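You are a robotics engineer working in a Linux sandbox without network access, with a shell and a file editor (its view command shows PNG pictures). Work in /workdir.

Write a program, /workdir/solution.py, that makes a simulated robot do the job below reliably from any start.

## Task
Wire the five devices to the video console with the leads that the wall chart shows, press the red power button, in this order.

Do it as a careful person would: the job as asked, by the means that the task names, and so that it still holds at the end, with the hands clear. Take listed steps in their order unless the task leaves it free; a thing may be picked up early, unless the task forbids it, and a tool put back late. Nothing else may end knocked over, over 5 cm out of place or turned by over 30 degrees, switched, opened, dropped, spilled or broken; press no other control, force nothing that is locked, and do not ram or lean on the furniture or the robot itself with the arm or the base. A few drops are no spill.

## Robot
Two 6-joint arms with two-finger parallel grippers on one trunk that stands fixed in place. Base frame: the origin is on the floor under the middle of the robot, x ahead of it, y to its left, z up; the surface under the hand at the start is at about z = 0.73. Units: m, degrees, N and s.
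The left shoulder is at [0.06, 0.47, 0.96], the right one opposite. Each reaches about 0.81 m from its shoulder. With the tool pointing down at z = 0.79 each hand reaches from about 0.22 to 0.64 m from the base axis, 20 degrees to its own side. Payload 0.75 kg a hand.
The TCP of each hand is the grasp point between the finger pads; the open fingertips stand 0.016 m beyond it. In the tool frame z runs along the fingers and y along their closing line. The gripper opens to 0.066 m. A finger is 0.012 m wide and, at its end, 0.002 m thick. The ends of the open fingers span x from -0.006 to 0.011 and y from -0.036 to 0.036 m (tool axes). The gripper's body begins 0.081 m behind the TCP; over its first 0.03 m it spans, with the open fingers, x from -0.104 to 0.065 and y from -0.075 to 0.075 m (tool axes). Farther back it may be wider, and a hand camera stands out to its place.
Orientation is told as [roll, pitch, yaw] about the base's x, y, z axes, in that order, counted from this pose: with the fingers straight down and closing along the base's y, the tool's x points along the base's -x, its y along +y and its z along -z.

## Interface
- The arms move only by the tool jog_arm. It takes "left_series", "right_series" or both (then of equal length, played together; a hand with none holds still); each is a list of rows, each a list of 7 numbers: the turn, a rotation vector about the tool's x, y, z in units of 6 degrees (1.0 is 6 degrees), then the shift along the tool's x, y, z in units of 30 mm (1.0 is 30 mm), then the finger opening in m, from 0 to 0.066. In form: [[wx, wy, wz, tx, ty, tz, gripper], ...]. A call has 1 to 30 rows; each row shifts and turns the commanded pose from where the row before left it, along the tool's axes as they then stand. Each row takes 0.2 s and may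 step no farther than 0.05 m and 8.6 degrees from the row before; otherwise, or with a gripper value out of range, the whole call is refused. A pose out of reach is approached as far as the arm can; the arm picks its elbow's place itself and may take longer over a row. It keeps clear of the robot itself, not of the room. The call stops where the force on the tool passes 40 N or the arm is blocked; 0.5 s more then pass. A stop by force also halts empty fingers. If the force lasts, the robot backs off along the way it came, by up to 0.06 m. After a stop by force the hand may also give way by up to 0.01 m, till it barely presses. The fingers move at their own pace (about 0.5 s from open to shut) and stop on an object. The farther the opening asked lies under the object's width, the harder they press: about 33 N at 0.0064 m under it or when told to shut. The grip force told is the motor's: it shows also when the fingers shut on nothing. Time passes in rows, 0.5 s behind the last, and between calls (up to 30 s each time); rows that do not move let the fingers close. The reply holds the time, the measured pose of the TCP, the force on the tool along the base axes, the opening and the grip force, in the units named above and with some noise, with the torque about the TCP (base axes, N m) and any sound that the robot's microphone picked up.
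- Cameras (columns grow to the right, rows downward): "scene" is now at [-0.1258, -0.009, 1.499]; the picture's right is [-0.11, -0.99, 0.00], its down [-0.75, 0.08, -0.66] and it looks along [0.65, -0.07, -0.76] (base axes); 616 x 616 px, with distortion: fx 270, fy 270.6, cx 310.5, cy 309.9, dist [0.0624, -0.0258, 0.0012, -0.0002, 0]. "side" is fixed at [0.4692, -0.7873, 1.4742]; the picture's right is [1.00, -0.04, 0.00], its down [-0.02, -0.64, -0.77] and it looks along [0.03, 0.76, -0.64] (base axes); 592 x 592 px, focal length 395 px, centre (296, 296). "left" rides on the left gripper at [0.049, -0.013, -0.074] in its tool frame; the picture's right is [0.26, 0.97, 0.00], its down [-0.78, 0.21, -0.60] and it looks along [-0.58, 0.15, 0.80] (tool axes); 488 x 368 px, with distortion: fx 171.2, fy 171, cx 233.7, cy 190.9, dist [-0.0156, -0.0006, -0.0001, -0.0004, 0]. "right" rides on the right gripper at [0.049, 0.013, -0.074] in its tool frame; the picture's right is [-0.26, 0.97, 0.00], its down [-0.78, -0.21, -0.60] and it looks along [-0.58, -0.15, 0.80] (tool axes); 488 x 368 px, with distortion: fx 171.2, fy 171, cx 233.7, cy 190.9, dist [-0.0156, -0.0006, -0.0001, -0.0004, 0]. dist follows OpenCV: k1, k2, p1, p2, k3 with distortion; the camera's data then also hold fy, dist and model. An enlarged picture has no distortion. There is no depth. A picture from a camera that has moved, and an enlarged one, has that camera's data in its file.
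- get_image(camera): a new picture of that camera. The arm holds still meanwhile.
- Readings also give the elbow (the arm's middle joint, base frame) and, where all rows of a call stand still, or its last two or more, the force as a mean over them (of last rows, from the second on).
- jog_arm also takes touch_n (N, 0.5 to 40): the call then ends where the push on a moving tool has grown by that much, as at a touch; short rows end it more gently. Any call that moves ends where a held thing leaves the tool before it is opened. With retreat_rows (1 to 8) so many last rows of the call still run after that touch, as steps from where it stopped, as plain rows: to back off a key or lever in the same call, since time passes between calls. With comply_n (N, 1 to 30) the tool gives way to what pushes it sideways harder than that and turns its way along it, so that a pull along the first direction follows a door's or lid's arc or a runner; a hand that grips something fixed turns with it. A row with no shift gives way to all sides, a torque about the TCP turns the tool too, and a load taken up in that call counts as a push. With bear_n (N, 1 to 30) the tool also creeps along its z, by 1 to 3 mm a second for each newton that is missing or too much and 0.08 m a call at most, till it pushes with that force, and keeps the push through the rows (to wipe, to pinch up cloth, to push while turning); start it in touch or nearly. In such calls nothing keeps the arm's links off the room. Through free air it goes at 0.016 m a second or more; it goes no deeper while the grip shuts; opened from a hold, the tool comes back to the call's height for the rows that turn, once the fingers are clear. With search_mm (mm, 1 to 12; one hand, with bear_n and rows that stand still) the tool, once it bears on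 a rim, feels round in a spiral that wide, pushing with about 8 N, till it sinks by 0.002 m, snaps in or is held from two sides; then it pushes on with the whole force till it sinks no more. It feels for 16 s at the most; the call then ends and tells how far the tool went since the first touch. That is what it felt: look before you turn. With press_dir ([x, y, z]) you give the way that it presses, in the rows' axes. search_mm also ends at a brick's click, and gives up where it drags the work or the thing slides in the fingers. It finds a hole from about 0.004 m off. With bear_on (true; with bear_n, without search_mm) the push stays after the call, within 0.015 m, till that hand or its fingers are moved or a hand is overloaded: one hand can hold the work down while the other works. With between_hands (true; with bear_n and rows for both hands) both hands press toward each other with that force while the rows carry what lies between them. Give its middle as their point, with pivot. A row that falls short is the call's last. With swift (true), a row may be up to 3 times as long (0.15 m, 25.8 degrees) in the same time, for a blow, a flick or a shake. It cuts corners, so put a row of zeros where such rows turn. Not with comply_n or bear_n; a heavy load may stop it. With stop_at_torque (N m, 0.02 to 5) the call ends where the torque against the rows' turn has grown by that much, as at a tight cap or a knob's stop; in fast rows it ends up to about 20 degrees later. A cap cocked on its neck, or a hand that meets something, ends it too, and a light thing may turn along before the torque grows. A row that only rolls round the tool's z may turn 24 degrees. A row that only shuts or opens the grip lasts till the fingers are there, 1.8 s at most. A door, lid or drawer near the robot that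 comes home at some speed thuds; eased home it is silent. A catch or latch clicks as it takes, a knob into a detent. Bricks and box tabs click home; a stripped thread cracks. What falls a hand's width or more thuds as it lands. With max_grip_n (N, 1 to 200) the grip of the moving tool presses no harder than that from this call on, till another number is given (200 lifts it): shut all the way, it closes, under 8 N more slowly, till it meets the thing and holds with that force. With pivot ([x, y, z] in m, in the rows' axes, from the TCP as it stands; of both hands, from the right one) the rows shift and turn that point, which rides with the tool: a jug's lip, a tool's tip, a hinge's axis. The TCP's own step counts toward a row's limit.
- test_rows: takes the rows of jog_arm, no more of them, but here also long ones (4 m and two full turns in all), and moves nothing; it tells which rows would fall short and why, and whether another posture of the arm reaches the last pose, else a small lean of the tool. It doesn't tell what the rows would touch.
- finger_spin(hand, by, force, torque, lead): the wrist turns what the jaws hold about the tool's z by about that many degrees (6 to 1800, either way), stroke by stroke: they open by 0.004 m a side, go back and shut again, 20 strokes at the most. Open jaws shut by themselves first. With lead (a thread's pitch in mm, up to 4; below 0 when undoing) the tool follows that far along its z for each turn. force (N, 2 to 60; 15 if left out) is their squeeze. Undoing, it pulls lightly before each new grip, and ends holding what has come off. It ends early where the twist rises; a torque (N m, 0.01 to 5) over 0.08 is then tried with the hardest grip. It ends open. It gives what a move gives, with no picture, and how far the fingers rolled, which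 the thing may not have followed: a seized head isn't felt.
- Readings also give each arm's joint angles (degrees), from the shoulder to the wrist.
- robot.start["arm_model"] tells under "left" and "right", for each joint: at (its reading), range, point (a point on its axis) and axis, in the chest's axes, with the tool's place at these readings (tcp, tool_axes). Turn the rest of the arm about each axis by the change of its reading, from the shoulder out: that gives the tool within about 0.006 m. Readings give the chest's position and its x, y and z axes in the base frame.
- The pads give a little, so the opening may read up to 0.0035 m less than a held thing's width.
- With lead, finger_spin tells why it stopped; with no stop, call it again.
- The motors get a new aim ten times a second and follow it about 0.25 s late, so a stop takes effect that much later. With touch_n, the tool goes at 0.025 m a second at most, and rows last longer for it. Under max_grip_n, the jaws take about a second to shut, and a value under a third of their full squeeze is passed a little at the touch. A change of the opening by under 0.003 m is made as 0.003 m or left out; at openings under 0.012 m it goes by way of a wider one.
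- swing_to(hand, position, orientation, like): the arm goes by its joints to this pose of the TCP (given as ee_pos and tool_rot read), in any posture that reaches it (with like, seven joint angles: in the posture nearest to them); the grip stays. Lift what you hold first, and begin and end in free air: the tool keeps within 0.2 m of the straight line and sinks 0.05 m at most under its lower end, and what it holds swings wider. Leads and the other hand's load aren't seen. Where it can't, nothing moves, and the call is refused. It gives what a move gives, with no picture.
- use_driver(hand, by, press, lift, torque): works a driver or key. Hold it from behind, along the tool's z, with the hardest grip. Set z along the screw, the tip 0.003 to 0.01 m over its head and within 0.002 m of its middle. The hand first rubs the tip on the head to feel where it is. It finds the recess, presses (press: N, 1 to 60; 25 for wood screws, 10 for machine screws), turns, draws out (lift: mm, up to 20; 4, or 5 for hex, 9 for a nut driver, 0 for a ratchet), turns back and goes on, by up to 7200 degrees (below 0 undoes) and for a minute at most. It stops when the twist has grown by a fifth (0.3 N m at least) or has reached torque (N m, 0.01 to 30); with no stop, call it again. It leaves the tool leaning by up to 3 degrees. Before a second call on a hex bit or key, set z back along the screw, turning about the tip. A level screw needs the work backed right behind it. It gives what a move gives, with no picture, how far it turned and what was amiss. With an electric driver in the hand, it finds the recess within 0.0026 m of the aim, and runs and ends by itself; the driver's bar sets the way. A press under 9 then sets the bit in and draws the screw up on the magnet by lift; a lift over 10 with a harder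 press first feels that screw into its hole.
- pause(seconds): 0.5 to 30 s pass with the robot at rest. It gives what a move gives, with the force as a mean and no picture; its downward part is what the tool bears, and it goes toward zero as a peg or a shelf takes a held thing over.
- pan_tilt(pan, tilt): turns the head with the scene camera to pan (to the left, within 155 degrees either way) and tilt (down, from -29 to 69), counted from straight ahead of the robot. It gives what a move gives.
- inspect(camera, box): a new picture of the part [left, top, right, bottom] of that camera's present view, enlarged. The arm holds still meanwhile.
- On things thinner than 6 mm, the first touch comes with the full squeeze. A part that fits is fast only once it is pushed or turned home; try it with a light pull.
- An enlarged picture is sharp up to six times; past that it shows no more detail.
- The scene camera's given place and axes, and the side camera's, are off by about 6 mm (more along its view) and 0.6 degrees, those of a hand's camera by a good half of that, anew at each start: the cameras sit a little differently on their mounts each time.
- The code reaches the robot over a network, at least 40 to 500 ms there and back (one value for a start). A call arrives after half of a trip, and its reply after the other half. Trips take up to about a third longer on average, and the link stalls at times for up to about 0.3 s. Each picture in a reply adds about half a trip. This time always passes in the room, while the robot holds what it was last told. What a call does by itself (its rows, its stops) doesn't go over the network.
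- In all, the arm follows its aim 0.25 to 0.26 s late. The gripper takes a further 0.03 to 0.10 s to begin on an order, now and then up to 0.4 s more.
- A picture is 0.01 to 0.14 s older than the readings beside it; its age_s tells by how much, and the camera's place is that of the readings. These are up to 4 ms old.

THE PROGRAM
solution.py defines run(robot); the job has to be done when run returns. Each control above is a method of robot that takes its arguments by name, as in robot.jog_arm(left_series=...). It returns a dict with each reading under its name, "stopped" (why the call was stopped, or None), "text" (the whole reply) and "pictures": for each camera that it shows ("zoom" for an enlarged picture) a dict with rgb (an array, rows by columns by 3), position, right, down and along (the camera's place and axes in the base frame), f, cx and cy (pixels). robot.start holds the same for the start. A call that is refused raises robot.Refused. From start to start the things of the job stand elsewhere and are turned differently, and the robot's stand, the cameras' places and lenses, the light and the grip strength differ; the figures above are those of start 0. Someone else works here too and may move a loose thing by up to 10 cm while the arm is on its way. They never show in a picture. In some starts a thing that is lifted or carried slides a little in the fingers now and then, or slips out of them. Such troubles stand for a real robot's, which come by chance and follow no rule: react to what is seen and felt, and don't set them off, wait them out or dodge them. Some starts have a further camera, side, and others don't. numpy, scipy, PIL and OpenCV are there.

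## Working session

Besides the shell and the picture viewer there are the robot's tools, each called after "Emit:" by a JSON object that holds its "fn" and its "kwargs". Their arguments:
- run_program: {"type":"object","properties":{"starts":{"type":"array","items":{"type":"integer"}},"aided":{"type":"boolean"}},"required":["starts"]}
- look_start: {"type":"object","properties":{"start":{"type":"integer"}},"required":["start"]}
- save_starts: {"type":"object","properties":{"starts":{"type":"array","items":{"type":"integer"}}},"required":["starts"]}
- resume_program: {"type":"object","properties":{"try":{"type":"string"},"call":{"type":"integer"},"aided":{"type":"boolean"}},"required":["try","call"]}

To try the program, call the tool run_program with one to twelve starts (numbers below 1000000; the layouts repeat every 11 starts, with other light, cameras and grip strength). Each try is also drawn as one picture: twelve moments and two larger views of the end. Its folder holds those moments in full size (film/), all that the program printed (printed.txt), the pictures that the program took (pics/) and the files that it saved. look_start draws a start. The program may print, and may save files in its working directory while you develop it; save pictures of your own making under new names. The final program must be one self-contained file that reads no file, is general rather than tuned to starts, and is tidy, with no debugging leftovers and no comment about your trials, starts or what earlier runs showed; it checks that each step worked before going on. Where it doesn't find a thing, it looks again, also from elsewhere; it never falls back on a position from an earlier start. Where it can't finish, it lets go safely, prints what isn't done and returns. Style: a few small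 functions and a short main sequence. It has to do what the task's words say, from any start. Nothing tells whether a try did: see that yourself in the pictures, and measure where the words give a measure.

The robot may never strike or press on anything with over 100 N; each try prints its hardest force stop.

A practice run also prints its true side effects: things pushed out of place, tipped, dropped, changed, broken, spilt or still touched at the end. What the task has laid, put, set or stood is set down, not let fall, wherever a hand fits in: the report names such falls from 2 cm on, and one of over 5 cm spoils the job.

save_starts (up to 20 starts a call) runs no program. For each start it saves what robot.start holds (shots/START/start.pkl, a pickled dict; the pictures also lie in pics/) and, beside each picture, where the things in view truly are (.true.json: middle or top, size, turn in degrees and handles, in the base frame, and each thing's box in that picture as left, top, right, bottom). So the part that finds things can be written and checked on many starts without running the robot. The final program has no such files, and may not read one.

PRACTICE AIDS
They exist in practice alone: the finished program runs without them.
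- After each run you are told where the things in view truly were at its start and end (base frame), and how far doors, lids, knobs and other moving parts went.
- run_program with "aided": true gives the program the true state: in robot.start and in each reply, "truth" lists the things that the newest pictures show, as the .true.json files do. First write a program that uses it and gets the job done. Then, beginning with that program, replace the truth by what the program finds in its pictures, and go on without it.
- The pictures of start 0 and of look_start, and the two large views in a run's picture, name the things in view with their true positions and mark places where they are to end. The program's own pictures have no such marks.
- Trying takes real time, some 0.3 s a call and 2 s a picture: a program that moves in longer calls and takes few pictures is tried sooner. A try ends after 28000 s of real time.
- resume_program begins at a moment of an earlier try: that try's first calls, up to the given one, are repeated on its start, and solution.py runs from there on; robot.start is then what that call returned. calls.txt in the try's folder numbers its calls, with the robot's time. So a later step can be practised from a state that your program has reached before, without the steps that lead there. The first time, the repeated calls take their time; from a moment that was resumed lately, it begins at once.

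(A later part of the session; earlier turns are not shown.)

```bash
cd /workdir && cat src/c_things.py src/d_arm.py
```

```text
# ---------------------------------------------------------------- leads, chart and fingers

def likeness(rgb, colour):
    """0 on the desk, 1 on a lead of this colour."""
    red, green, blue = np.moveaxis(np.log(cv2.GaussianBlur(rgb, (0, 0), 0.6) + 12), -1, 0)
    a, b = red - green, green - blue
    tests = {"red": [(a - 0.25) / 0.6],
             "yellow": [(b - 0.4) / 0.6, (a + 0.2) / 0.3],
             "green": [(0.1 - a) / 0.65, b / 0.4],
             "blue": [(0.05 - b) / 0.5, (0.1 - a) / 0.4],
             "white": [1.3 - np.hypot(a, b - 0.04) / 0.22, (blue - 4.2) / 0.6]}
    return np.clip(np.min(tests[colour], 0), 0, 1)


class DeskMap:
    """The desk from above, a millimetre to the pixel."""

    def __init__(self, views, T, low, high):
        x, y = (np.arange(a, b, 0.001) for a, b in zip(low, high))
        self.low, self.rgb = np.array(low), np.zeros((len(x), len(y), 3), np.float32)
        for view in views:
            uv = view.pixels(T, grid(x, y, [0.0055]).reshape(len(x), len(y), 3))
            self.rgb = np.where(view.shows(uv)[..., None], sample(view.rgb, uv), self.rgb)
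        self.layers = {colour: likeness(self.rgb, colour) for colour in COLOURS}

    def at(self, layer, points):
        return sample(layer, (points[..., 1::-1] - self.low[::-1]) * 1000)

    def plugs(self, colour, kind):
        """The poses of the plugs of this colour, the clearest first."""
        layer, half = self.layers[colour], kind.width / 2
        blobs = cv2.GaussianBlur(layer, (0, 0), 4) - 0.6 * cv2.GaussianBlur(layer, (0, 0), 20)
        peaks = np.argwhere((blobs == cv2.dilate(blobs, np.ones((13, 13)))) & (blobs > 0.42))
        along = np.linspace(-0.012, 0.012, 7)
        patches = [grid(along, [half - 0.0012, half - 0.002]), grid(along, [0.0012 - half, 0.002 - half]),
                   grid(np.linspace(-0.017, -0.032, 14), [0]), grid(along, [-half - 0.003, half + 0.003]),
                   grid(along / 3, [-0.0065, 0.0065]) - (0.023, 0), grid(along / 3, [-0.003, 0.003]) + (0.023, 0)]

        def scores(places):
            spin, middle = np.exp(1j * np.radians(places[:, 2:])), places[:, :1] + 1j * places[:, 1:2]
            spots = [middle + spin * (points @ [1, 1j]) for points in patches]
            left, right, cord, beside, behind, ahead = (self.at(layer, np.dstack([s.real, s.imag])).mean(1) for s in spots)
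            return 0.7 * np.minimum(left, right) + 0.3 * cord - 0.6 * beside - 0.3 * behind - 0.2 * ahead

        found, near = [], np.linspace(-1, 1, 9)
        for peak in peaks[np.argsort(-blobs[tuple(peaks.T)])][:40]:
            best = np.r_[self.low + peak / 1000, 0]
            for metres, angles in ((0.008, np.arange(-180, 180, 8)), (0.002, near * 6)):
                places = best + grid(near * metres, near * metres, angles)
                best = places[scores(places).argmax()]
            found.append((scores(best[None])[0], *best))
        plugs = []
        for score, x, y, angle in sorted(found, reverse=True):
            plug = shift(x, y, kind.height / 2) @ turn("z", angle) @ shift(BODY / 2)
            if score > 0.65 and all(np.hypot(*(middle_of(p) - (x, y))) > 0.011 for p in plugs):
                plugs.append(plug)
        return plugs


def middle_of(plug):
    return apply(plug, (-BODY / 2, 0, 0))[:2]


def turned_part(profile):
    angles = np.arange(48) * np.pi / 24
    return np.array([(x, r * np.cos(a), r * np.sin(a)) for x, r in profile for a in angles])


def plug_parts(kind):
    """Points on the body, the sleeve and the nose of a plug, each of them convex."""
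    r, arc = kind.rounding, np.radians(np.arange(0, 91, 15))
    if kind.flat:
        a, b = grid(arc, arc).T
        corner = r * np.c_[np.sin(a), np.cos(a) * np.cos(b), np.cos(a) * np.sin(b)] - r
        corner += np.array([BODY, kind.width, kind.height]) / 2
        body = np.vstack([corner * signs for signs in grid(*[(-1, 1)] * 3)]) - (BODY / 2, 0, 0)
    else:
        body = turned_part([(x + way * r * (np.sin(a) - 1), kind.width / 2 + r * (np.cos(a) - 1))
                            for x, way in ((-BODY, -1), (0, 1)) for a in arc])
    nose = grid([0, kind.nose], *np.outer(kind.hole, (-0.43, 0.43)))
    return body, turned_part([(-BODY, 0.004), (-BODY - SLEEVE, 0.00275)]), nose


def plug_edges(view, T, parts):
    """The outline of a plug's body and sleeve, as seen in this view."""
    pixels = [view.pixels(T, part).astype(np.float32) for part in parts]
    hulls = [cv2.convexHull(uv, returnPoints=False)[:, 0] for uv in pixels]
    cable = cv2.convexHull(view.pixels(T, turned_part([(-BODY - SLEEVE, 0.002), (-0.05, 0.003)])).astype(np.float32))
    covers, edges = [uv[hull] for uv, hull in zip(pixels, hulls)] + [cable], []
    for k in (0, 1):
        ring = np.r_[hulls[k], hulls[k][0]]
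        run = np.r_[0, np.cumsum(np.linalg.norm(np.diff(pixels[k][ring], axis=0), axis=1))]
        stops = np.arange(0, run[-1], max(3, run[-1] / 150))
        points = np.array([np.interp(stops, run, column) for column in parts[k][ring].T]).T
        along = unit(np.diff(parts[k][ring], axis=0))[np.searchsorted(run, stops, "right") - 1]
        free = [all(cv2.pointPolygonTest(c, tuple(uv), True) < -2 for c in covers[:k] + covers[k + 1:])
                for uv in view.pixels(T, points).tolist()]
        edges.append(np.c_[points, along, unit(parts[k].mean(0) - points), 0 * stops][free])
    return np.vstack(edges)


def fit_plug(view, colour, kind, prior, covariance, reaches):
    parts, planes = plug_parts(kind), likeness(view.rgb, colour)
    return fit_edges(view, planes, lambda T: plug_edges(view, T, parts), prior, covariance, reaches)


def read_chart(view, T):
    """Follows the coloured lines from the device boxes down to the console bar. Gives each colour's sockets."""
    z, y = np.arange(0.5, 0.06, -0.001), np.arange(0.35, -0.4, -0.001)
    wall = sample(view.rgb, view.pixels(T, grid([0.35], y, z).reshape(len(y), len(z), 3))).transpose(1, 0, 2).copy()
    dark = (wall.max(2) < 0.6 * np.median(wall.max(2))).astype(np.uint8)
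    left, bar, width, _ = cv2.boundingRect(cv2.morphologyEx(dark[:350], cv2.MORPH_OPEN, np.ones((3, 301))))
    ends = {}
    for colour in COLOURS[:4]:
        lines = likeness(wall, colour)[max(bar - width // 3, 0):bar, left:left + width] > 0.4
        rows = np.nonzero(lines.sum(1) > 1)[0]
        if len(rows) > 20:
            ends[colour] = [int(5 * np.median(np.nonzero(lines[part])[1]) / width) for part in (rows[:8], rows[-8:])]
    spare = [set(range(5)) - set(taken) for taken in zip(*ends.values())]
    if len(ends) < 4 or any(len(s) != 1 for s in spare):
        raise Trouble("the wall chart could not be read")
    ends["white"] = [s.pop() for s in spare]
    wiring = {colour: [DEVICES[device], PORTS[port]] for colour, (device, port) in ends.items()}
    if any(device.kind != port.kind for device, port in wiring.values()):
        raise Trouble("the wall chart does not agree with the sockets")
    return wiring


FINGER = [np.array([(0.006, 0, 0.016), (-0.001, 0, 0.016), (0.006, 0.002, 0.016), (-0.028, 0.0078, -0.058),
                    (0.019, 0.006, -0.045), (0.019, 0.028, -0.045), (-0.028, 0.03, -0.058)]),
          np.array([(0.0255, 0.009, -0.046), (0.0255, 0.029, -0.046), (0.021, 0.04, -0.07), (-0.028, 0.0078, -0.058),
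                    (-0.028, 0.008, -0.085), (-0.028, 0.04, -0.085), (0.021, 0.009, -0.07)])]
FINGER_LINES = [((0.006, -0.0002, 0.016), (-0.0012, -0.0002, 0.016), (0, -1, 0)),
                ((-0.0012, -0.0002, 0.016), (-0.0146, 0.0037, -0.02), (0, -1, 0)),
                ((0.0075, 0.0035, 0.0177), (0.0145, 0.0166, -0.015), (1, 0, 1))]


def fit_fingers(view, prior, opening):
    """Finds the tool in a hand camera's frame by the outline of its open fingers."""
    edges = []
    for side in ((1, -1, 1), (1, 1, 1)):
        for start, end, rising in FINGER_LINES:
            start, end = (np.array([start, end]) + (0, opening / 2, 0)) * side
            edges.append(edge_line(0.87 * start + 0.13 * end, 0.1 * start + 0.9 * end, np.multiply(rising, side), 0, 0.001))
    edges, planes = np.vstack(edges), view.tones()
    light = cv2.GaussianBlur(planes[..., 0], (0, 0), 1)

    def contrast(T):
        uv, _, across = project_edges(view, T, edges)
        return np.clip(sample(light, uv + 2.5 * across) - sample(light, uv - 2.5 * across), -2, 4).sum()

    steps = np.arange(-0.012, 0.0121, 0.001)
    start = max((shift(*d) @ prior for d in grid(steps, steps, [-0.004, 0, 0.004])), key=contrast)
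    eye = adjoint(inv(prior))
    return fit_edges(view, planes, lambda _: edges, prior, eye @ spread(0.004, 0.4) @ eye.T, (6, 5, 4, 3, 3), start)


# ---------------------------------------------------------------- an arm

OPEN, TILT = 0.066, 30
DOWN = np.diag([-1.0, 1.0, -1.0, 1.0])
JOINTS = [0, 1, 3, 4, 5, 6]


def leaning(tilt):
    """The tool with its fingers down, leaning forward by this angle."""
    return turn("y", -tilt) @ DOWN


class Chain:
    """The kinematics of an arm's six joints."""

    def __init__(self, model, chest):
        self.at, self.limits = np.radians(model["at"])[JOINTS], np.radians(model["range"])[JOINTS]
        self.points, self.axes = np.array(model["point"])[JOINTS] + chest, unit(np.array(model["axis"])[JOINTS])
        self.tool = pose(Rotation.from_matrix(np.array(model["tool_axes"]).T).as_matrix(), np.add(model["tcp"], chest))

    def forward(self, joints):
        """The tool's pose, and its twist for a turn of each joint."""
        T, screws = np.eye(4), []
        for axis, point, angle in zip(self.axes, self.points, joints - self.at):
            screws.append(adjoint(T) @ np.r_[np.cross(point, axis), axis])
            T = T @ shift(*point) @ twist(np.r_[0, 0, 0, axis * angle]) @ shift(*-point)
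        T = T @ self.tool
        return T, adjoint(inv(T)) @ np.array(screws).T

    def inverse(self, target, joints):
        for _ in range(30):
            T, slopes = self.forward(joints)
            miss = untwist(inv(T) @ target)
            if abs(miss).max() < 1e-5:
                break
            step = np.linalg.solve(slopes.T @ slopes + 1e-5 * np.eye(6), slopes.T @ miss)
            joints = joints + step * min(1, 0.4 / abs(step).max())
        return joints


class Arm:
    """Moves a tool in the row frame. What its camera sees of the row tells how far off its readings are."""

    def __init__(self, robot, side):
        self.robot, self.side, self.sign = robot, side, 1 if side == "left" else -1
        self.chain = Chain(robot.start["arm_model"][side], robot.start["chest position"])
        self.read(robot.start)
        self.aim, self.opening, self.seen_from = self.reading, OPEN, self.reading
        self.camera = View(robot.start["pictures"][side])
        self.told_mount = self.mount = inv(self.camera.pose) @ self.reading
        self.row, self.gains, self.calibrated = np.eye(4), 1.0, False
        self.errors = np.zeros(18)
        self.doubt = block_diag(np.eye(6) * np.radians(2) ** 2, spread(0.003, 0.7), spread(0.01, (0.2, 0.2, 0.6)))

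    def read(self, reply):
        def value(name):
            return np.array(reply[f"{self.side}_{name}"])

        self.reading = shift(*value("ee_pos")) @ turn("xyz", value("tool_rot")) @ DOWN
        self.joints = np.radians(value("joint angles"))[JOINTS]
        self.force, self.width = value("force"), value("grip_width")

    def true_pose(self, reading, joints):
        """The errors are offsets of the joints, of the tool and of the row."""
        bend = inv(self.chain.forward(joints)[0]) @ self.chain.forward(joints + self.errors[:6])[0]
        return twist(self.errors[12:]) @ inv(self.row) @ reading @ bend @ twist(self.errors[6:12])

    @property
    def tool(self):
        return self.true_pose(self.reading, self.joints)

    def reading_for(self, target):
        reading, joints = self.reading, self.joints
        for _ in range(3):
            reading = reading @ inv(self.true_pose(reading, joints)) @ target
            joints = self.chain.inverse(reading, joints)
        return reading

    def jog(self, aims, pace=0.03, still=2, **options):
        """Takes the commanded pose through these aims. Tells why it was stopped, if it was."""
        rows = []
        for aim in aims:
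            way = untwist(inv(self.aim) @ aim)
            n = int(max(np.linalg.norm(way[:3]) / pace, np.degrees(np.linalg.norm(way[3:])) / 6)) + 1
            stops = [twist(way * k / n) for k in range(n + 1)]
            rows += [untwist(inv(a) @ b) for a, b in zip(stops, stops[1:])]
            self.aim = aim
        rows = [[*np.degrees(r[3:]) / 6, *r[:3] / 0.03, self.opening] for r in rows + [np.zeros(6)] * still]
        for k in range(0, len(rows), 30):
            reply = self.robot.jog_arm(**{f"{self.side}_series": np.array(rows[k:k + 30]).tolist()}, **options)
            self.read(reply)
            if reply["stopped"]:
                self.aim = self.reading
                return reply["stopped"]
        return None

    def move(self, *targets, pace=0.03):
        stopped = self.jog([self.reading_for(t) for t in targets], pace)
        if stopped:
            raise Trouble(f"the {self.side} arm was {stopped}")

    def trim(self, target, tolerance=0.001, tries=4):
        """Takes up what the soft joints have left of a move."""
        for _ in range(tries):
            miss = inv(self.tool) @ target
            if np.linalg.norm(miss[:3, 3]) < tolerance:
                break
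            self.jog([self.aim @ miss])

    def grip(self, opening):
        self.opening = opening
        self.jog([], still=4)

    def park(self):
        self.jog([shift(0.33, 0.41 * self.sign, 1.03) @ leaning(TILT)], 0.04)

    def picture(self, around=None):
        """A picture from the hand, whole or enlarged round these points of the tool frame."""
        if around is None:
            picture = self.robot.get_image(camera=self.side)["pictures"][self.side]
        else:
            uv, size = self.camera.pixels(self.mount, around), self.camera.size
            half = size * np.clip((np.ptp(uv, axis=0) / size).max() / 2, 0.11, 0.45)
            middle = np.clip((uv.min(0) + uv.max(0)) / 2, half, size - half)
            box = np.r_[middle - half, middle + half].astype(int).tolist()
            picture = self.robot.inspect(camera=self.side, box=box)["pictures"]["zoom"]
        view = View(picture, self.gains)
        self.reading = view.pose @ self.told_mount
        return view

    def hide_fingers(self, view, margin=0.0007):
        for part in FINGER:
            for side in ((1, -1, 1), (1, 1, 1)):
                view.hide(self.mount, (part + (0, self.width / 2, 0)) * side, margin)

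    def locate(self, view, sockets, search=False):
        """Corrects the arm's errors by the row in this view, as a Kalman filter."""
        way = np.linalg.norm(self.reading[:3, 3] - self.seen_from[:3, 3])
        self.doubt[6:12, 6:12] += spread(min(0.0001 + 0.01 * way, 0.0015), min(0.03 + 3 * way, 0.4))
        self.seen_from, tool = self.reading, self.tool
        slopes = -np.c_[adjoint(tool) @ self.chain.forward(self.joints + self.errors[:6])[1], adjoint(tool), np.eye(6)]
        prior, covariance = self.mount @ inv(tool), slopes @ self.doubt @ slopes.T
        fit = fit_row(view, prior, covariance, sockets, search_row(view, prior, covariance) if search else None)
        if fit.share < 0.55:
            return False
        gain = self.doubt @ slopes.T @ np.linalg.inv(covariance)
        for _ in range(3):
            self.errors = self.errors + gain @ untwist(self.tool @ inv(self.mount) @ fit.pose)
        self.doubt -= gain @ (covariance - fit.covariance) @ gain.T
        return True

    def calibrate(self):
        """Finds how the camera sits on the hand, then looks at the row from three places."""
        looks, fingers = [], []
        for x, y, z, tilt in ((-0.19, 0.16, 0.24, 0), (-0.14, 0.1, 0.16, 15), (-0.11, 0.2, 0.12, TILT)):
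            self.move(shift(x, y * self.sign, z) @ leaning(tilt))
            view = self.picture()
            fingers.append(fit_fingers(view, self.told_mount, self.width))
            looks.append((view, self.reading, self.joints))
        best = max(fingers, key=lambda fit: fit.share)
        self.mount, found = best.pose, 0
        for view, self.reading, self.joints in looks:
            self.hide_fingers(view)
            if self.locate(view, DEVICES + PORTS, search=True):
                found, self.gains = found + 1, white_balance(view, self.mount @ inv(self.tool)) if not found else self.gains
        if best.share < 0.75 or found < 2:
            raise Trouble(f"the {self.side} hand's camera did not find its fingers and the console")
        self.calibrated = True
```

```bash
cd /workdir && cat src/e_job.py dev/exp.py dev/dbg.py dev/build.py dev/replay.py dev/v1.py
```

```text
# ---------------------------------------------------------------- the desk as the head camera sees it

class Desk:
    """Finds the row and reads the chart, maps the leads, and keeps track of the filled sockets."""

    def __init__(self, robot):
        self.robot, self.gains, self.filled = robot, 1.0, {}
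        for tilt in (45, 52, 38):
            robot.pan_tilt(pan=0, tilt=tilt)
            self.camera = View(robot.get_image(camera="scene")["pictures"]["scene"])
            self.seen = inv(self.camera.pose) @ shift(0.53, 0, 0.73)
            view, rough = self.enlarged((-0.1, 0.2), (-0.5, 0.45), (0, 0.05)), spread((0.04, 0.06, 0.012), (0.7, 0.7, 2))
            fit = fit_row(view, self.seen, rough, DEVICES + PORTS, search_row(view, self.seen, rough))
            if fit.share > 0.85:
                break
        else:
            raise Trouble("the console was not found")
        self.seen, self.gains = fit.pose, white_balance(view, fit.pose)
        row = view.pose @ fit.pose
        self.row = shift(*row[:3, 3]) @ turn("z", heading(row))
        self.wiring = read_chart(self.enlarged((0.35,), (-0.35, 0.3), (0.1, 0.48)), self.seen)

    def enlarged(self, *spans):
        uv = self.camera.pixels(self.seen, grid(*spans))
        middle, half = (uv.min(0) + uv.max(0)) / 2, max(np.ptp(uv, axis=0).max() / 2, 30)
        box = np.clip(np.r_[middle - half, middle + half], 0, self.camera.size[0]).astype(int).tolist()
        return View(self.robot.inspect(camera="scene", box=box)["pictures"]["zoom"], self.gains)

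    def survey(self):
        views = [self.enlarged((-0.28, 0.02), span, (0,)) for span in ((-0.05, 0.4), (-0.48, -0.03))]
        return DeskMap(views, self.seen, (-0.33, -0.46), (0, 0.39))

    def open_sockets(self):
        return [s for s in DEVICES + PORTS if s not in self.filled]


# ---------------------------------------------------------------- handling a plug

def grip_on(kind, tilt=TILT, back=0.016):
    """The tool in a plug's frame: the pads this far behind the body's front, the fingertips at the desk."""
    tip = 0.016 * np.cos(np.radians(tilt)) + 0.006 * np.sin(np.radians(tilt))
    return shift(-back - 0.004, 0, tip + 0.0005 - kind.height / 2) @ leaning(tilt)


def hand_view(arm, desk, around=None):
    view = arm.picture(around)
    arm.hide_fingers(view)
    return view


def spot(arm, desk, colour, kind, plug):
    """Finds a lying plug with the hand's camera."""
    view = hand_view(arm, desk)
    arm.locate(view, desk.open_sockets())
    middle = middle_of(plug)
    near = DeskMap([view], arm.mount @ inv(arm.tool), middle - 0.06, middle + 0.06)
    print("near", [(np.round(middle_of(p) - middle, 4), round(heading(p) - heading(plug))) for p in near.plugs(colour, kind)])
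    view = hand_view(arm, desk, apply(inv(arm.tool) @ plug, grid((-0.06, 0.03), (-0.035, 0.035), (0,))))
    seen = arm.mount @ inv(arm.tool)
    fit = fit_plug(view, colour, kind, seen @ plug, spread((0.005, 0.005, 0.003), (0.5, 1, 5)), (24, 16, 10, 6, 4, 3))
    return inv(seen) @ fit.pose


def pick(arm, desk, colour, kind, plug):
    grip = grip_on(kind)
    arm.opening = OPEN
    arm.move(shift(z=0.1) @ plug @ grip, shift(z=0.04) @ plug @ grip)
    plug = spot(arm, desk, colour, kind, plug)
    print('plug', tw(plug))
    plug = shift(*plug[:2, 3], kind.height / 2) @ turn("z", heading(plug))
    arm.opening = kind.width + 0.014
    arm.move(shift(z=0.015) @ plug @ grip)
    arm.trim(shift(z=0.013) @ plug @ grip)
    arm.jog([arm.aim @ inv(arm.tool) @ plug @ grip], 0.008)
    arm.trim(plug @ grip, 0.001, 2)
    arm.grip(0)
    held = inv(arm.tool) @ plug
    print("held", tw(grip @ held), arm.width)
    return held


def held_fit(arm, desk, colour, kind, held):
    view = arm.picture(apply(held, grid((-0.045, 0.03), (-0.03, 0.03), (0,))))
    fit = fit_plug(view, colour, kind, arm.mount @ held, spread((0.003, 0.002, 0.002), (1, 2, 1.5)), (16, 12, 8, 5, 3, 3))
    print("fit", tw(inv(arm.mount @ held) @ fit.pose), fit.share)
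    return view, inv(arm.mount) @ fit.pose


def present(arm, desk, colour, kind, held, socket):
    mouth = shift(-kind.nose, socket.y, SOCKET_Z)
    start = arm.tool @ held
    arm.move(shift(z=0.035) @ start @ inv(held), shift(-0.015, 0, 0.018) @ mouth @ inv(held), shift(-0.012) @ mouth @ inv(held), pace=0.02)
    for gap in (0.006, 0.004):
        view = hand_view(arm, desk)
        [view.hide(arm.mount @ held, part) for part in plug_parts(kind)]
        arm.locate(view, desk.open_sockets())
        view, held = held_fit(arm, desk, colour, kind, held)
        arm.hide_fingers(view)
        [view.hide(arm.mount @ held, part) for part in plug_parts(kind)]
        arm.locate(view, desk.open_sockets())
        arm.trim(shift(-gap) @ mouth @ inv(held), 0.0007, 6)
    return held


def run(robot):
    arms = [Arm(robot, side) for side in ("left", "right")]
    for arm in arms:
        arm.park()
    desk = Desk(robot)
    lying = desk.survey()
    for arm, colour, k in ((arms[0], "red", 1),):
        kind = desk.wiring[colour][0].kind
        arm.row = desk.row
        arm.calibrate()
        plug = sorted(lying.plugs(colour, kind)[:2], key=lambda p: -p[1, 3])[k]
        held = pick(arm, desk, colour, kind, plug)
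        _, held = held_fit(arm, desk, colour, kind, held)
        socket = desk.wiring[colour][0]
        held = present(arm, desk, colour, kind, held, socket)
        experiment(arm, desk, colour, kind, held, socket)
def tip(arm,held,kind,socket):
    T=inv(shift(0,socket.y,SOCKET_Z))@arm.tool@held@shift(kind.nose); return tw(T)
def full_look(arm,desk,colour,kind,held):
    view = hand_view(arm, desk); [view.hide(arm.mount @ held, part) for part in plug_parts(kind)]
    arm.locate(view, desk.open_sockets())
    return held_fit(arm, desk, colour, kind, held)[1]
def experiment(arm, desk, colour, kind, held, socket):
    rep=lambda t:say(t,tip(arm,held,kind,socket),'F',arm.force,'lead',np.degrees(arm.chain.inverse(arm.aim,arm.joints)-arm.chain.inverse(arm.reading,arm.joints)))
    rep('tip')
    d=held[:3,0]
    for k in range(6):
        arm.jog([arm.aim@shift(*d*.0015)]); rep('step')
    r=arm.robot.jog_arm(**{arm.side+'_series':[[0,0,0,0,0,0,0]]*5},bear_n=20,search_mm=4,press_dir=d.tolist()); arm.read(r); say(r['text'][-700:]); arm.aim=arm.reading
    rep('bear')
    held=full_look(arm,desk,colour,kind,held); rep('look')
    arm.robot.inspect(camera='side',box=[280,170,380,270])
    arm.grip(kind.width+.012); arm.jog([arm.aim@shift(*-d*.02)@shift(0,0,-.03)]); arm.grip(OPEN)
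    view = hand_view(arm, desk); arm.locate(view,[s for s in desk.open_sockets() if s!=socket])
    plug=shift(0,socket.y,SOCKET_Z); view = hand_view(arm, desk, apply(inv(arm.tool) @ plug, grid((-0.06, 0.03), (-0.035, 0.035), (0,))))
    seen = arm.mount @ inv(arm.tool)
    fit = fit_plug(view, colour, kind, seen @ plug, spread(.005,2), (24, 16, 10, 6, 4, 3)); say('inserted',tw(inv(seen@plug)@fit.pose),fit.share)


# ======================= development only =======================
import pickle as _pk, os as _os, sys as _sys, json as _js, traceback as _tb, copy as _cp
np.set_printoptions(precision=2, suppress=True, linewidth=220, floatmode='fixed', sign=' ')
K6 = np.r_[[1e3] * 3, [180 / np.pi] * 3]
def tw(T): return untwist(T) * K6
class Tape:
    def __init__(s, robot, folder=None, upto=0, logname='log.txt'):
        s.robot, s.calls, s.upto, s.old, s.log = robot, [], upto, None, open(logname, 'w')
        if folder:
            s.old = _pk.load(open(folder + '/tape.pkl', 'rb')); s.start = s.old['start']; s.upto = min(upto, len(s.old['calls']))
        else: s.start = robot.start
        s.counts = {}; s.folder = folder; s.Refused = robot.Refused if robot else KeyError
    def __getattr__(s, name):
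        def call(**kw):
            n = len(s.calls)
            if n < s.upto:
                nm, okw, r, src = s.old['calls'][n]; src = src or s.folder
                assert nm == name, f'tape diverged at call {n + 1}: {nm} vs {name}'
                s.calls.append((nm, okw, r, src))
                if isinstance(r, str): raise s.Refused(r)
                r = _cp.deepcopy(r)
                for cam, p in r['pictures'].items():
                    files = sorted((f for f in _os.listdir(src + '/pics') if f.endswith('.png')), key=lambda f: int(f.split('_')[0]))
                    total = _pk.load(open(src + '/tape.pkl', 'rb'))['calls'] if src not in s.counts else None
                    if total: s.counts[src] = [i for i, c in enumerate(total) if c[3] is None and not isinstance(c[2], str) and c[2]['pictures']]
                    p['rgb'] = cv2.imread(f'{src}/pics/' + files[s.counts[src].index(n) - len(s.counts[src])])[:, :, ::-1].copy()
                return r
            if s.robot is None: raise SystemExit('tape ended')
            try: r = getattr(s.robot, name)(**kw)
            except s.Refused as e:
                s.calls.append((name, kw, str(e), None)); raise
            t = dict(r); t['pictures'] = {c: dict({k: v for k, v in p.items() if k != 'rgb'}, file=f'{n + 2:03d}_{c}.png') for c, p in r['pictures'].items()}
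            s.calls.append((name, kw, t, None))
            if r.get('stopped'): say('   STOP', r['stopped'][:150])
            for l in r['text'].split('\n'):
                if any(w in l for w in ('sound', 'click', 'thud', 'heard', 'microphone')): say('   HEARD', l[:150])
            return r
        return call
    def save(s): _pk.dump(dict(start=s.start, calls=s.calls), open('tape.pkl', 'wb')); s.log.flush()
TAPE = None; FITS = []
def say(*a):
    TAPE.log.write(f'[{len(TAPE.calls)}] ' + ' '.join(str(round(float(x), 4)) if isinstance(x, (float, np.floating)) else str(x) for x in a) + '\n'); TAPE.log.flush()
_print = print
def print(*a): say(*a)
_locate = Arm.locate
def locate(self, view, sockets, search=False):
    before = self.tool; ok = _locate(self, view, sockets, search); f = FITS[-1][4]
    say('  locate', self.side[0], ok, (self.tool[:3, 3] * 1e3).round().astype(int), 'moved', (self.tool[:3, 3] - before[:3, 3]) * 1e3, tw(self.tool @ inv(before))[3:], 'share', round(f.share, 2))
    return ok
Arm.locate = locate
_fit_edges = fit_edges
def fit_edges(view, planes, edges_at, prior, covariance, reaches, start=None):
    f = _fit_edges(view, planes, edges_at, prior, covariance, reaches, start)
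    if TAPE.robot is not None: del FITS[:]
    v = _cp.copy(view); v.hidden = view.hidden.copy()
    FITS.append((len(TAPE.calls), v, planes, edges_at(f.pose), f, _sys._getframe(1).f_code.co_name, prior))
    return f
_run = run
def run(robot):
    global TAPE
    TAPE = Tape(robot, *RESUME)
    try: _run(TAPE)
    except Exception: _print(_tb.format_exc()[-1500:]); say(_tb.format_exc())
    finally: TAPE.save()
_jog = Arm.jog
def jog(self, aims, *a, **k):
    r = _jog(self, aims, *a, **k)
    if VERBOSE: say('    jog', self.side[0], self.tool[:3, 3] * 1e3, tw(self.tool @ inv(leaning(TILT)))[3:], 'F', self.force, 'lead', (self.aim[:3, 3] - self.reading[:3, 3]) * 1e3, 'w', round(float(self.width) * 1e3, 1))
    return r
Arm.jog = jog
VERBOSE = True
import sys,glob,os
# build.py [final] [resume-folder call]
core=''.join(open(f).read() for f in sorted(glob.glob('/workdir/src/*.py')))
a=sys.argv[1:]
if a[:1]!=['final']:
    core+='\n'+(open('/workdir/dev/exp.py').read() if os.path.exists('/workdir/dev/exp.py') else '')+open('/workdir/dev/dbg.py').read()
    core+=f"RESUME = {('/workdir/runs/'+a[0],int(a[1])) if a else ()!r}\n"
if __name__=='__main__': open('/workdir/solution.py','w').write(core); compile(core,'solution.py','exec')
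import sys,os; sys.path.insert(0,'/workdir/dev')
from mont import mont
def replay(folder,upto=10**6,src=None):
    argv=sys.argv; sys.argv=['x']; import importlib,build; importlib.reload(build); sys.argv=argv
    G={}; exec(compile(open(src).read() if src else build.core,'core','exec'),G); exec(open('/workdir/dev/show.py').read(),G)
    G['TAPE']=G['Tape'](None,'/workdir/runs/'+folder,upto,'/workdir/tmp/replay.txt')
    try: G['_run'](G['TAPE'])
    except (SystemExit,AssertionError) as e: print(e)
    return G
def overlay(G,fit,k=2,crop=None):
    import cv2
    n,v,planes,E,f,who,prior=fit; im=G['show'](v,f.pose,E,planes,k)
    if crop: h,w=im.shape[:2]; im=im[int(h*crop[1]):int(h*crop[3]),int(w*crop[0]):int(w*crop[2])].copy()
    cv2.putText(im,f'{n} {who} {f.share:.2f}',(5,20),0,.7,(0,255,255),2); return im
import sys; sys.path.insert(0,'dev')
from replay import *
G=replay(sys.argv[1]); F=G['FITS']; last={}
for f in F: last[(f[0],f[5])]=f
F=list(last.values()); print([(f[0],f[5][4:7]) for f in F])
lo,hi=int(sys.argv[2]),int(sys.argv[3]); who=sys.argv[4] if len(sys.argv)>4 else ''
mont([overlay(G,f) for f in F if lo<=f[0]<=hi and who in f[5]][:12],'tmp/a.png',3,.62)
```

```bash
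cd /workdir && cat runs/009_start0/log.txt | cut -c1-260; cat dev/show.py dev/mont.py; ls runs/009_start0; cat runs/009_start0/calls.txt | cut -c1-200 | tail -30
```

```text
[14]   locate l True [-203  161  254] moved [-11.68  -3.82  14.77] [-0.27 -0.55 -2.41] share 0.93
[14]   locate l True [-157   96  175] moved [-3.95 -0.05 -3.13] [ 0.50 -0.27 -0.49] share 0.94
[14]   locate l True [-128  189  128] moved [-2.53  0.03 -0.38] [ 0.08  0.41 -0.43] share 0.97
[16]   locate l True [-48 232  59] moved [ 0.64  3.06 -2.03] [-0.07 -0.11  0.01] share 0.97
[16] near [(array([ 0.00,  0.00]), 0)]
[17] plug [-30.46 233.26   6.37   0.02  -0.01  14.95]
[25]    STOP stopped in row 3 (left hand): the force on the tool passed its limit at 42 N (the readings are from after the stop); the commanded pose is now the mea
[26] held [ 3.04  0.30 -4.89 -0.29  0.17  0.20] 0.0189
[27] fit [ 0.28 -0.03  1.61  0.02  0.68 -0.02] 0.7752
[29]   locate l True [-44 168  45] moved [ 0.51  0.01 -0.10] [-0.07 -0.11 -0.25] share 0.94
[30] fit [-0.46 -0.01  0.32 -0.12 -0.29  0.20] 0.8828
[30]   locate l True [-44 169  45] moved [ 0.02  0.15  0.01] [-0.01 -0.05 -0.05] share 0.83
[33]   locate l True [-38 168  43] moved [-0.22 -0.02 -0.17] [ 0.02 -0.06  0.03] share 0.92
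[34] fit [ 0.17  0.04 -0.05  0.10 -0.17  0.00] 0.876
[34]   locate l True [-38 168  43] moved [ 0.01  0.03 -0.09] [-0.00 -0.08 -0.02] share 0.85
[39] tip [-3.38  0.15 -0.29  0.17 -0.03  0.00] F [-1.70  1.50  0.70] lead [ 0.06  0.18 -0.26 -0.11  0.27  0.31]
[40] step [-3.09 -0.21 -0.08  0.17 -0.03 -0.09] F [-1.30  2.00  0.70] lead [-0.07  0.30 -0.47 -0.00  0.32  0.17]
[41] step [-2.08 -1.60  1.22  0.09 -0.04 -0.24] F [-1.10  1.00 -0.10] lead [-0.20  0.46 -0.44 -0.26  0.27  0.44]
[42] step [-1.39 -2.14  1.32  0.09 -0.05 -0.34] F [-1.70  1.90  0.20] lead [-0.31  0.51 -0.53 -0.22  0.29  0.38]
[43] step [-0.06 -2.03  1.23  0.10 -0.05 -0.34] F [-2.70  1.00  1.00] lead [-0.32  0.52 -0.58 -0.18  0.31  0.32]
[44] step [ 0.96 -2.48  1.34  0.10 -0.06 -0.43] F [-2.30  1.30  1.30] lead [-0.39  0.56 -0.63 -0.17  0.33  0.33]
[45] step [ 0.99 -2.82  0.23  0.09  0.14 -0.53] F [-4.50  1.00  1.70] lead [-0.48  0.54 -0.76 -0.39  0.41  0.48]
[46]    STOP stopped in row 5 (left hand): it sank and bears again, or is held from two sides; the commanded pose is now the measured one
[46] -30.2, -0.4]
right_force: [0.0, 0.0, -0.2]
right_mean force: [0.16, -0.01, -0.03]
right_ft_torque: [0.01, 0.01, 0.03]
right_grip_width: 0.0659
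right_grip_force: 0.2
right_joint angles: [19.4, -34.5, 0.0, 132.5, -11.3, 53.6, 23.9]
right_elbow: [-0.0539, -0.5101, 1.2409]
left joints allow a turn about the tool's z of: [230.0, -110.0]
the left tool went since the first touch: [0.0065, 0.0024, 0.0042]
chest position: [0.0, -0.0001, 0.9598]
chest axes: [[1.0, 0.0, 0.0001], [0.0, 1.0, 0.0], [-0.0001, 0.0, 1.0]]
head pan, tilt: [0.0, 45.0]
stops so far: 1, the hardest at 42 N
stopped in row 5 (left hand): it sank and bears again, or is held from two sides; the commanded pose is now the measured one
[46] bear [ 5.43 -0.62 -0.42  0.60  6.79  0.26] F [-3.20  2.90  4.00] lead [ 0.00  0.00  0.00  0.00  0.00  0.00]
[47]   locate l True [-24 167  47] moved [ 0.56  0.19  0.01] [ 0.03 -0.17  0.02] share 1.0
[48] fit [-0.37 -0.01  0.22 -0.13 -0.05  0.15] 0.8692
[48] look [ 5.41 -0.30 -0.47  0.51  6.60  0.46] F [-3.20  2.90  4.00] lead [-0.01 -0.03 -0.03 -0.01  0.01 -0.03]
[53]   locate l True [-55 165  71] moved [-0.30  0.12 -0.35] [ 0.00 -0.06 -0.01] share 0.94
[54] inserted [-3.46  0.17 -2.39  0.30 -1.87  0.99] 0.9167
def show(view,T,E,planes,k=2,reach=3,im=None):
    if im is None:
        im=np.clip(255*(np.clip(view.rgb,0,255)/255)**.7,0,255).astype(np.uint8)[:,:,::-1].copy()
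        im=cv2.resize(im,None,fx=k,fy=k,interpolation=cv2.INTER_CUBIC)
        cs,_=cv2.findContours(cv2.resize(view.hidden,None,fx=k,fy=k,interpolation=cv2.INTER_NEAREST),1,1); cv2.drawContours(im,cs,-1,(255,200,0),1)
    q,n,w,seen=find_edges(view,T,E,planes,reach); uv=view.pixels(T,E[:,:3]); r=((q-uv)*n).sum(1)
    for i in range(len(E)):
        if abs(uv[i]).max()>3000: continue
        col=(0,255,0) if w[i]>.3 and abs(r[i])<1.2 else (0,0,255) if w[i]>.3 else (255,0,255) if seen[i] else (255,0,0)
        cv2.circle(im,tuple(((uv[i]+.5)*k*16-8).astype(int)),14,col,-1,cv2.LINE_AA,4)
    return im
import cv2, sys, numpy as np
def mont(files, out, cols=3, scale=1.0, label=True):
    ims=[]
    for f in files:
        im = cv2.imread(f) if isinstance(f,str) else f
        if scale!=1: im=cv2.resize(im,None,fx=scale,fy=scale,interpolation=cv2.INTER_AREA if scale<1 else cv2.INTER_CUBIC)
        if label and isinstance(f,str): cv2.putText(im,f.split('/')[-1][:-4],(3,14),0,0.5,(0,255,255),1)
        ims.append(im)
    h=max(i.shape[0] for i in ims); w=max(i.shape[1] for i in ims)
    rows=(len(ims)+cols-1)//cols
    M=np.zeros((rows*h,cols*w,3),np.uint8)
    for k,i in enumerate(ims):
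        M[k//cols*h:k//cols*h+i.shape[0],k%cols*w:k%cols*w+i.shape[1]]=i
    cv2.imwrite(out,M)
if __name__=='__main__':
    mont(sys.argv[4:],sys.argv[1],int(sys.argv[2]),float(sys.argv[3]))
calls.txt
film
film.png
log.txt
pics
printed.txt
solution.py
tape.pkl
25 30.0 s jog_arm
26 31.6 s jog_arm
27 31.8 s inspect
28 34.3 s jog_arm
29 34.4 s get_image
30 34.7 s inspect
31 36.1 s jog_arm
32 37.3 s jog_arm
33 37.4 s get_image
34 37.7 s inspect
35 39.0 s jog_arm
36 40.3 s jog_arm
37 41.5 s jog_arm
38 42.7 s jog_arm
39 44.0 s jog_arm
40 45.2 s jog_arm
41 46.6 s jog_arm
42 47.9 s jog_arm
43 49.1 s jog_arm
44 50.3 s jog_arm
45 51.6 s jog_arm
46 68.4 s jog_arm
47 68.6 s get_image
48 68.8 s inspect
49 69.0 s inspect
50 70.8 s jog_arm
51 72.2 s jog_arm
52 73.8 s jog_arm
53 74.0 s get_image
54 74.4 s inspect
```

View /workdir/start0/pics/000_scene.png

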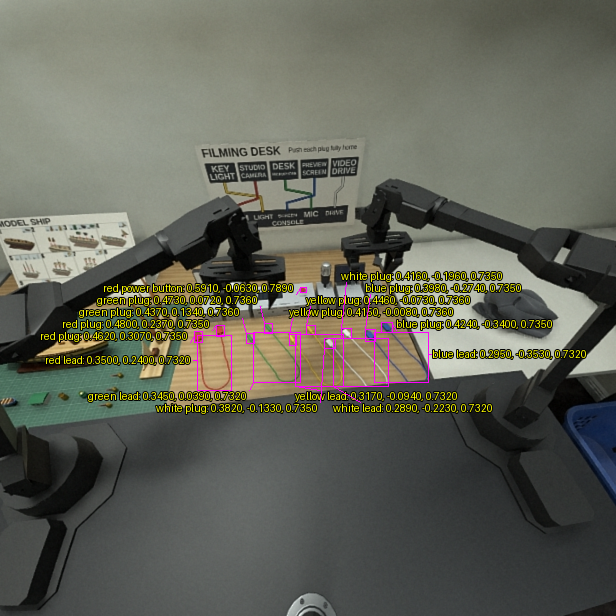

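View /workdir/start0/pics/000_side.png

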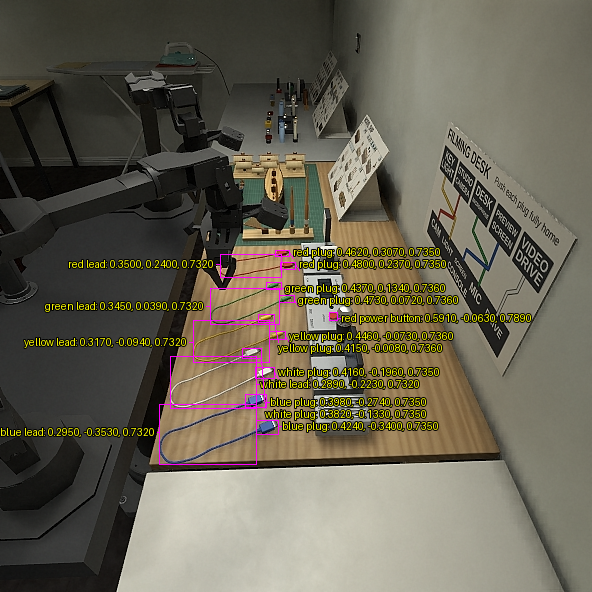

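```bash
cd /workdir && ls runs/009_start0/pics/*.png | head -40; python3 dev/mont.py tmp/a.png 3 1.0 $(ls runs/009_start0/pics/*.png | tail -9)
```

```text
runs/009_start0/pics/000_left.png
runs/009_start0/pics/000_right.png
runs/009_start0/pics/000_scene.png
runs/009_start0/pics/000_side.png
runs/009_start0/pics/005_scene.png
runs/009_start0/pics/006_zoom.png
runs/009_start0/pics/007_zoom.png
runs/009_start0/pics/008_zoom.png
runs/009_start0/pics/009_zoom.png
runs/009_start0/pics/011_left.png
runs/009_start0/pics/014_left.png
runs/009_start0/pics/016_left.png
runs/009_start0/pics/019_left.png
runs/009_start0/pics/020_zoom.png
runs/009_start0/pics/032_zoom.png
runs/009_start0/pics/034_left.png
runs/009_start0/pics/035_zoom.png
runs/009_start0/pics/039_left.png
runs/009_start0/pics/040_zoom.png
runs/009_start0/pics/056_left.png
runs/009_start0/pics/057_zoom.png
runs/009_start0/pics/058_zoom.png
runs/009_start0/pics/063_left.png
runs/009_start0/pics/064_zoom.png
```

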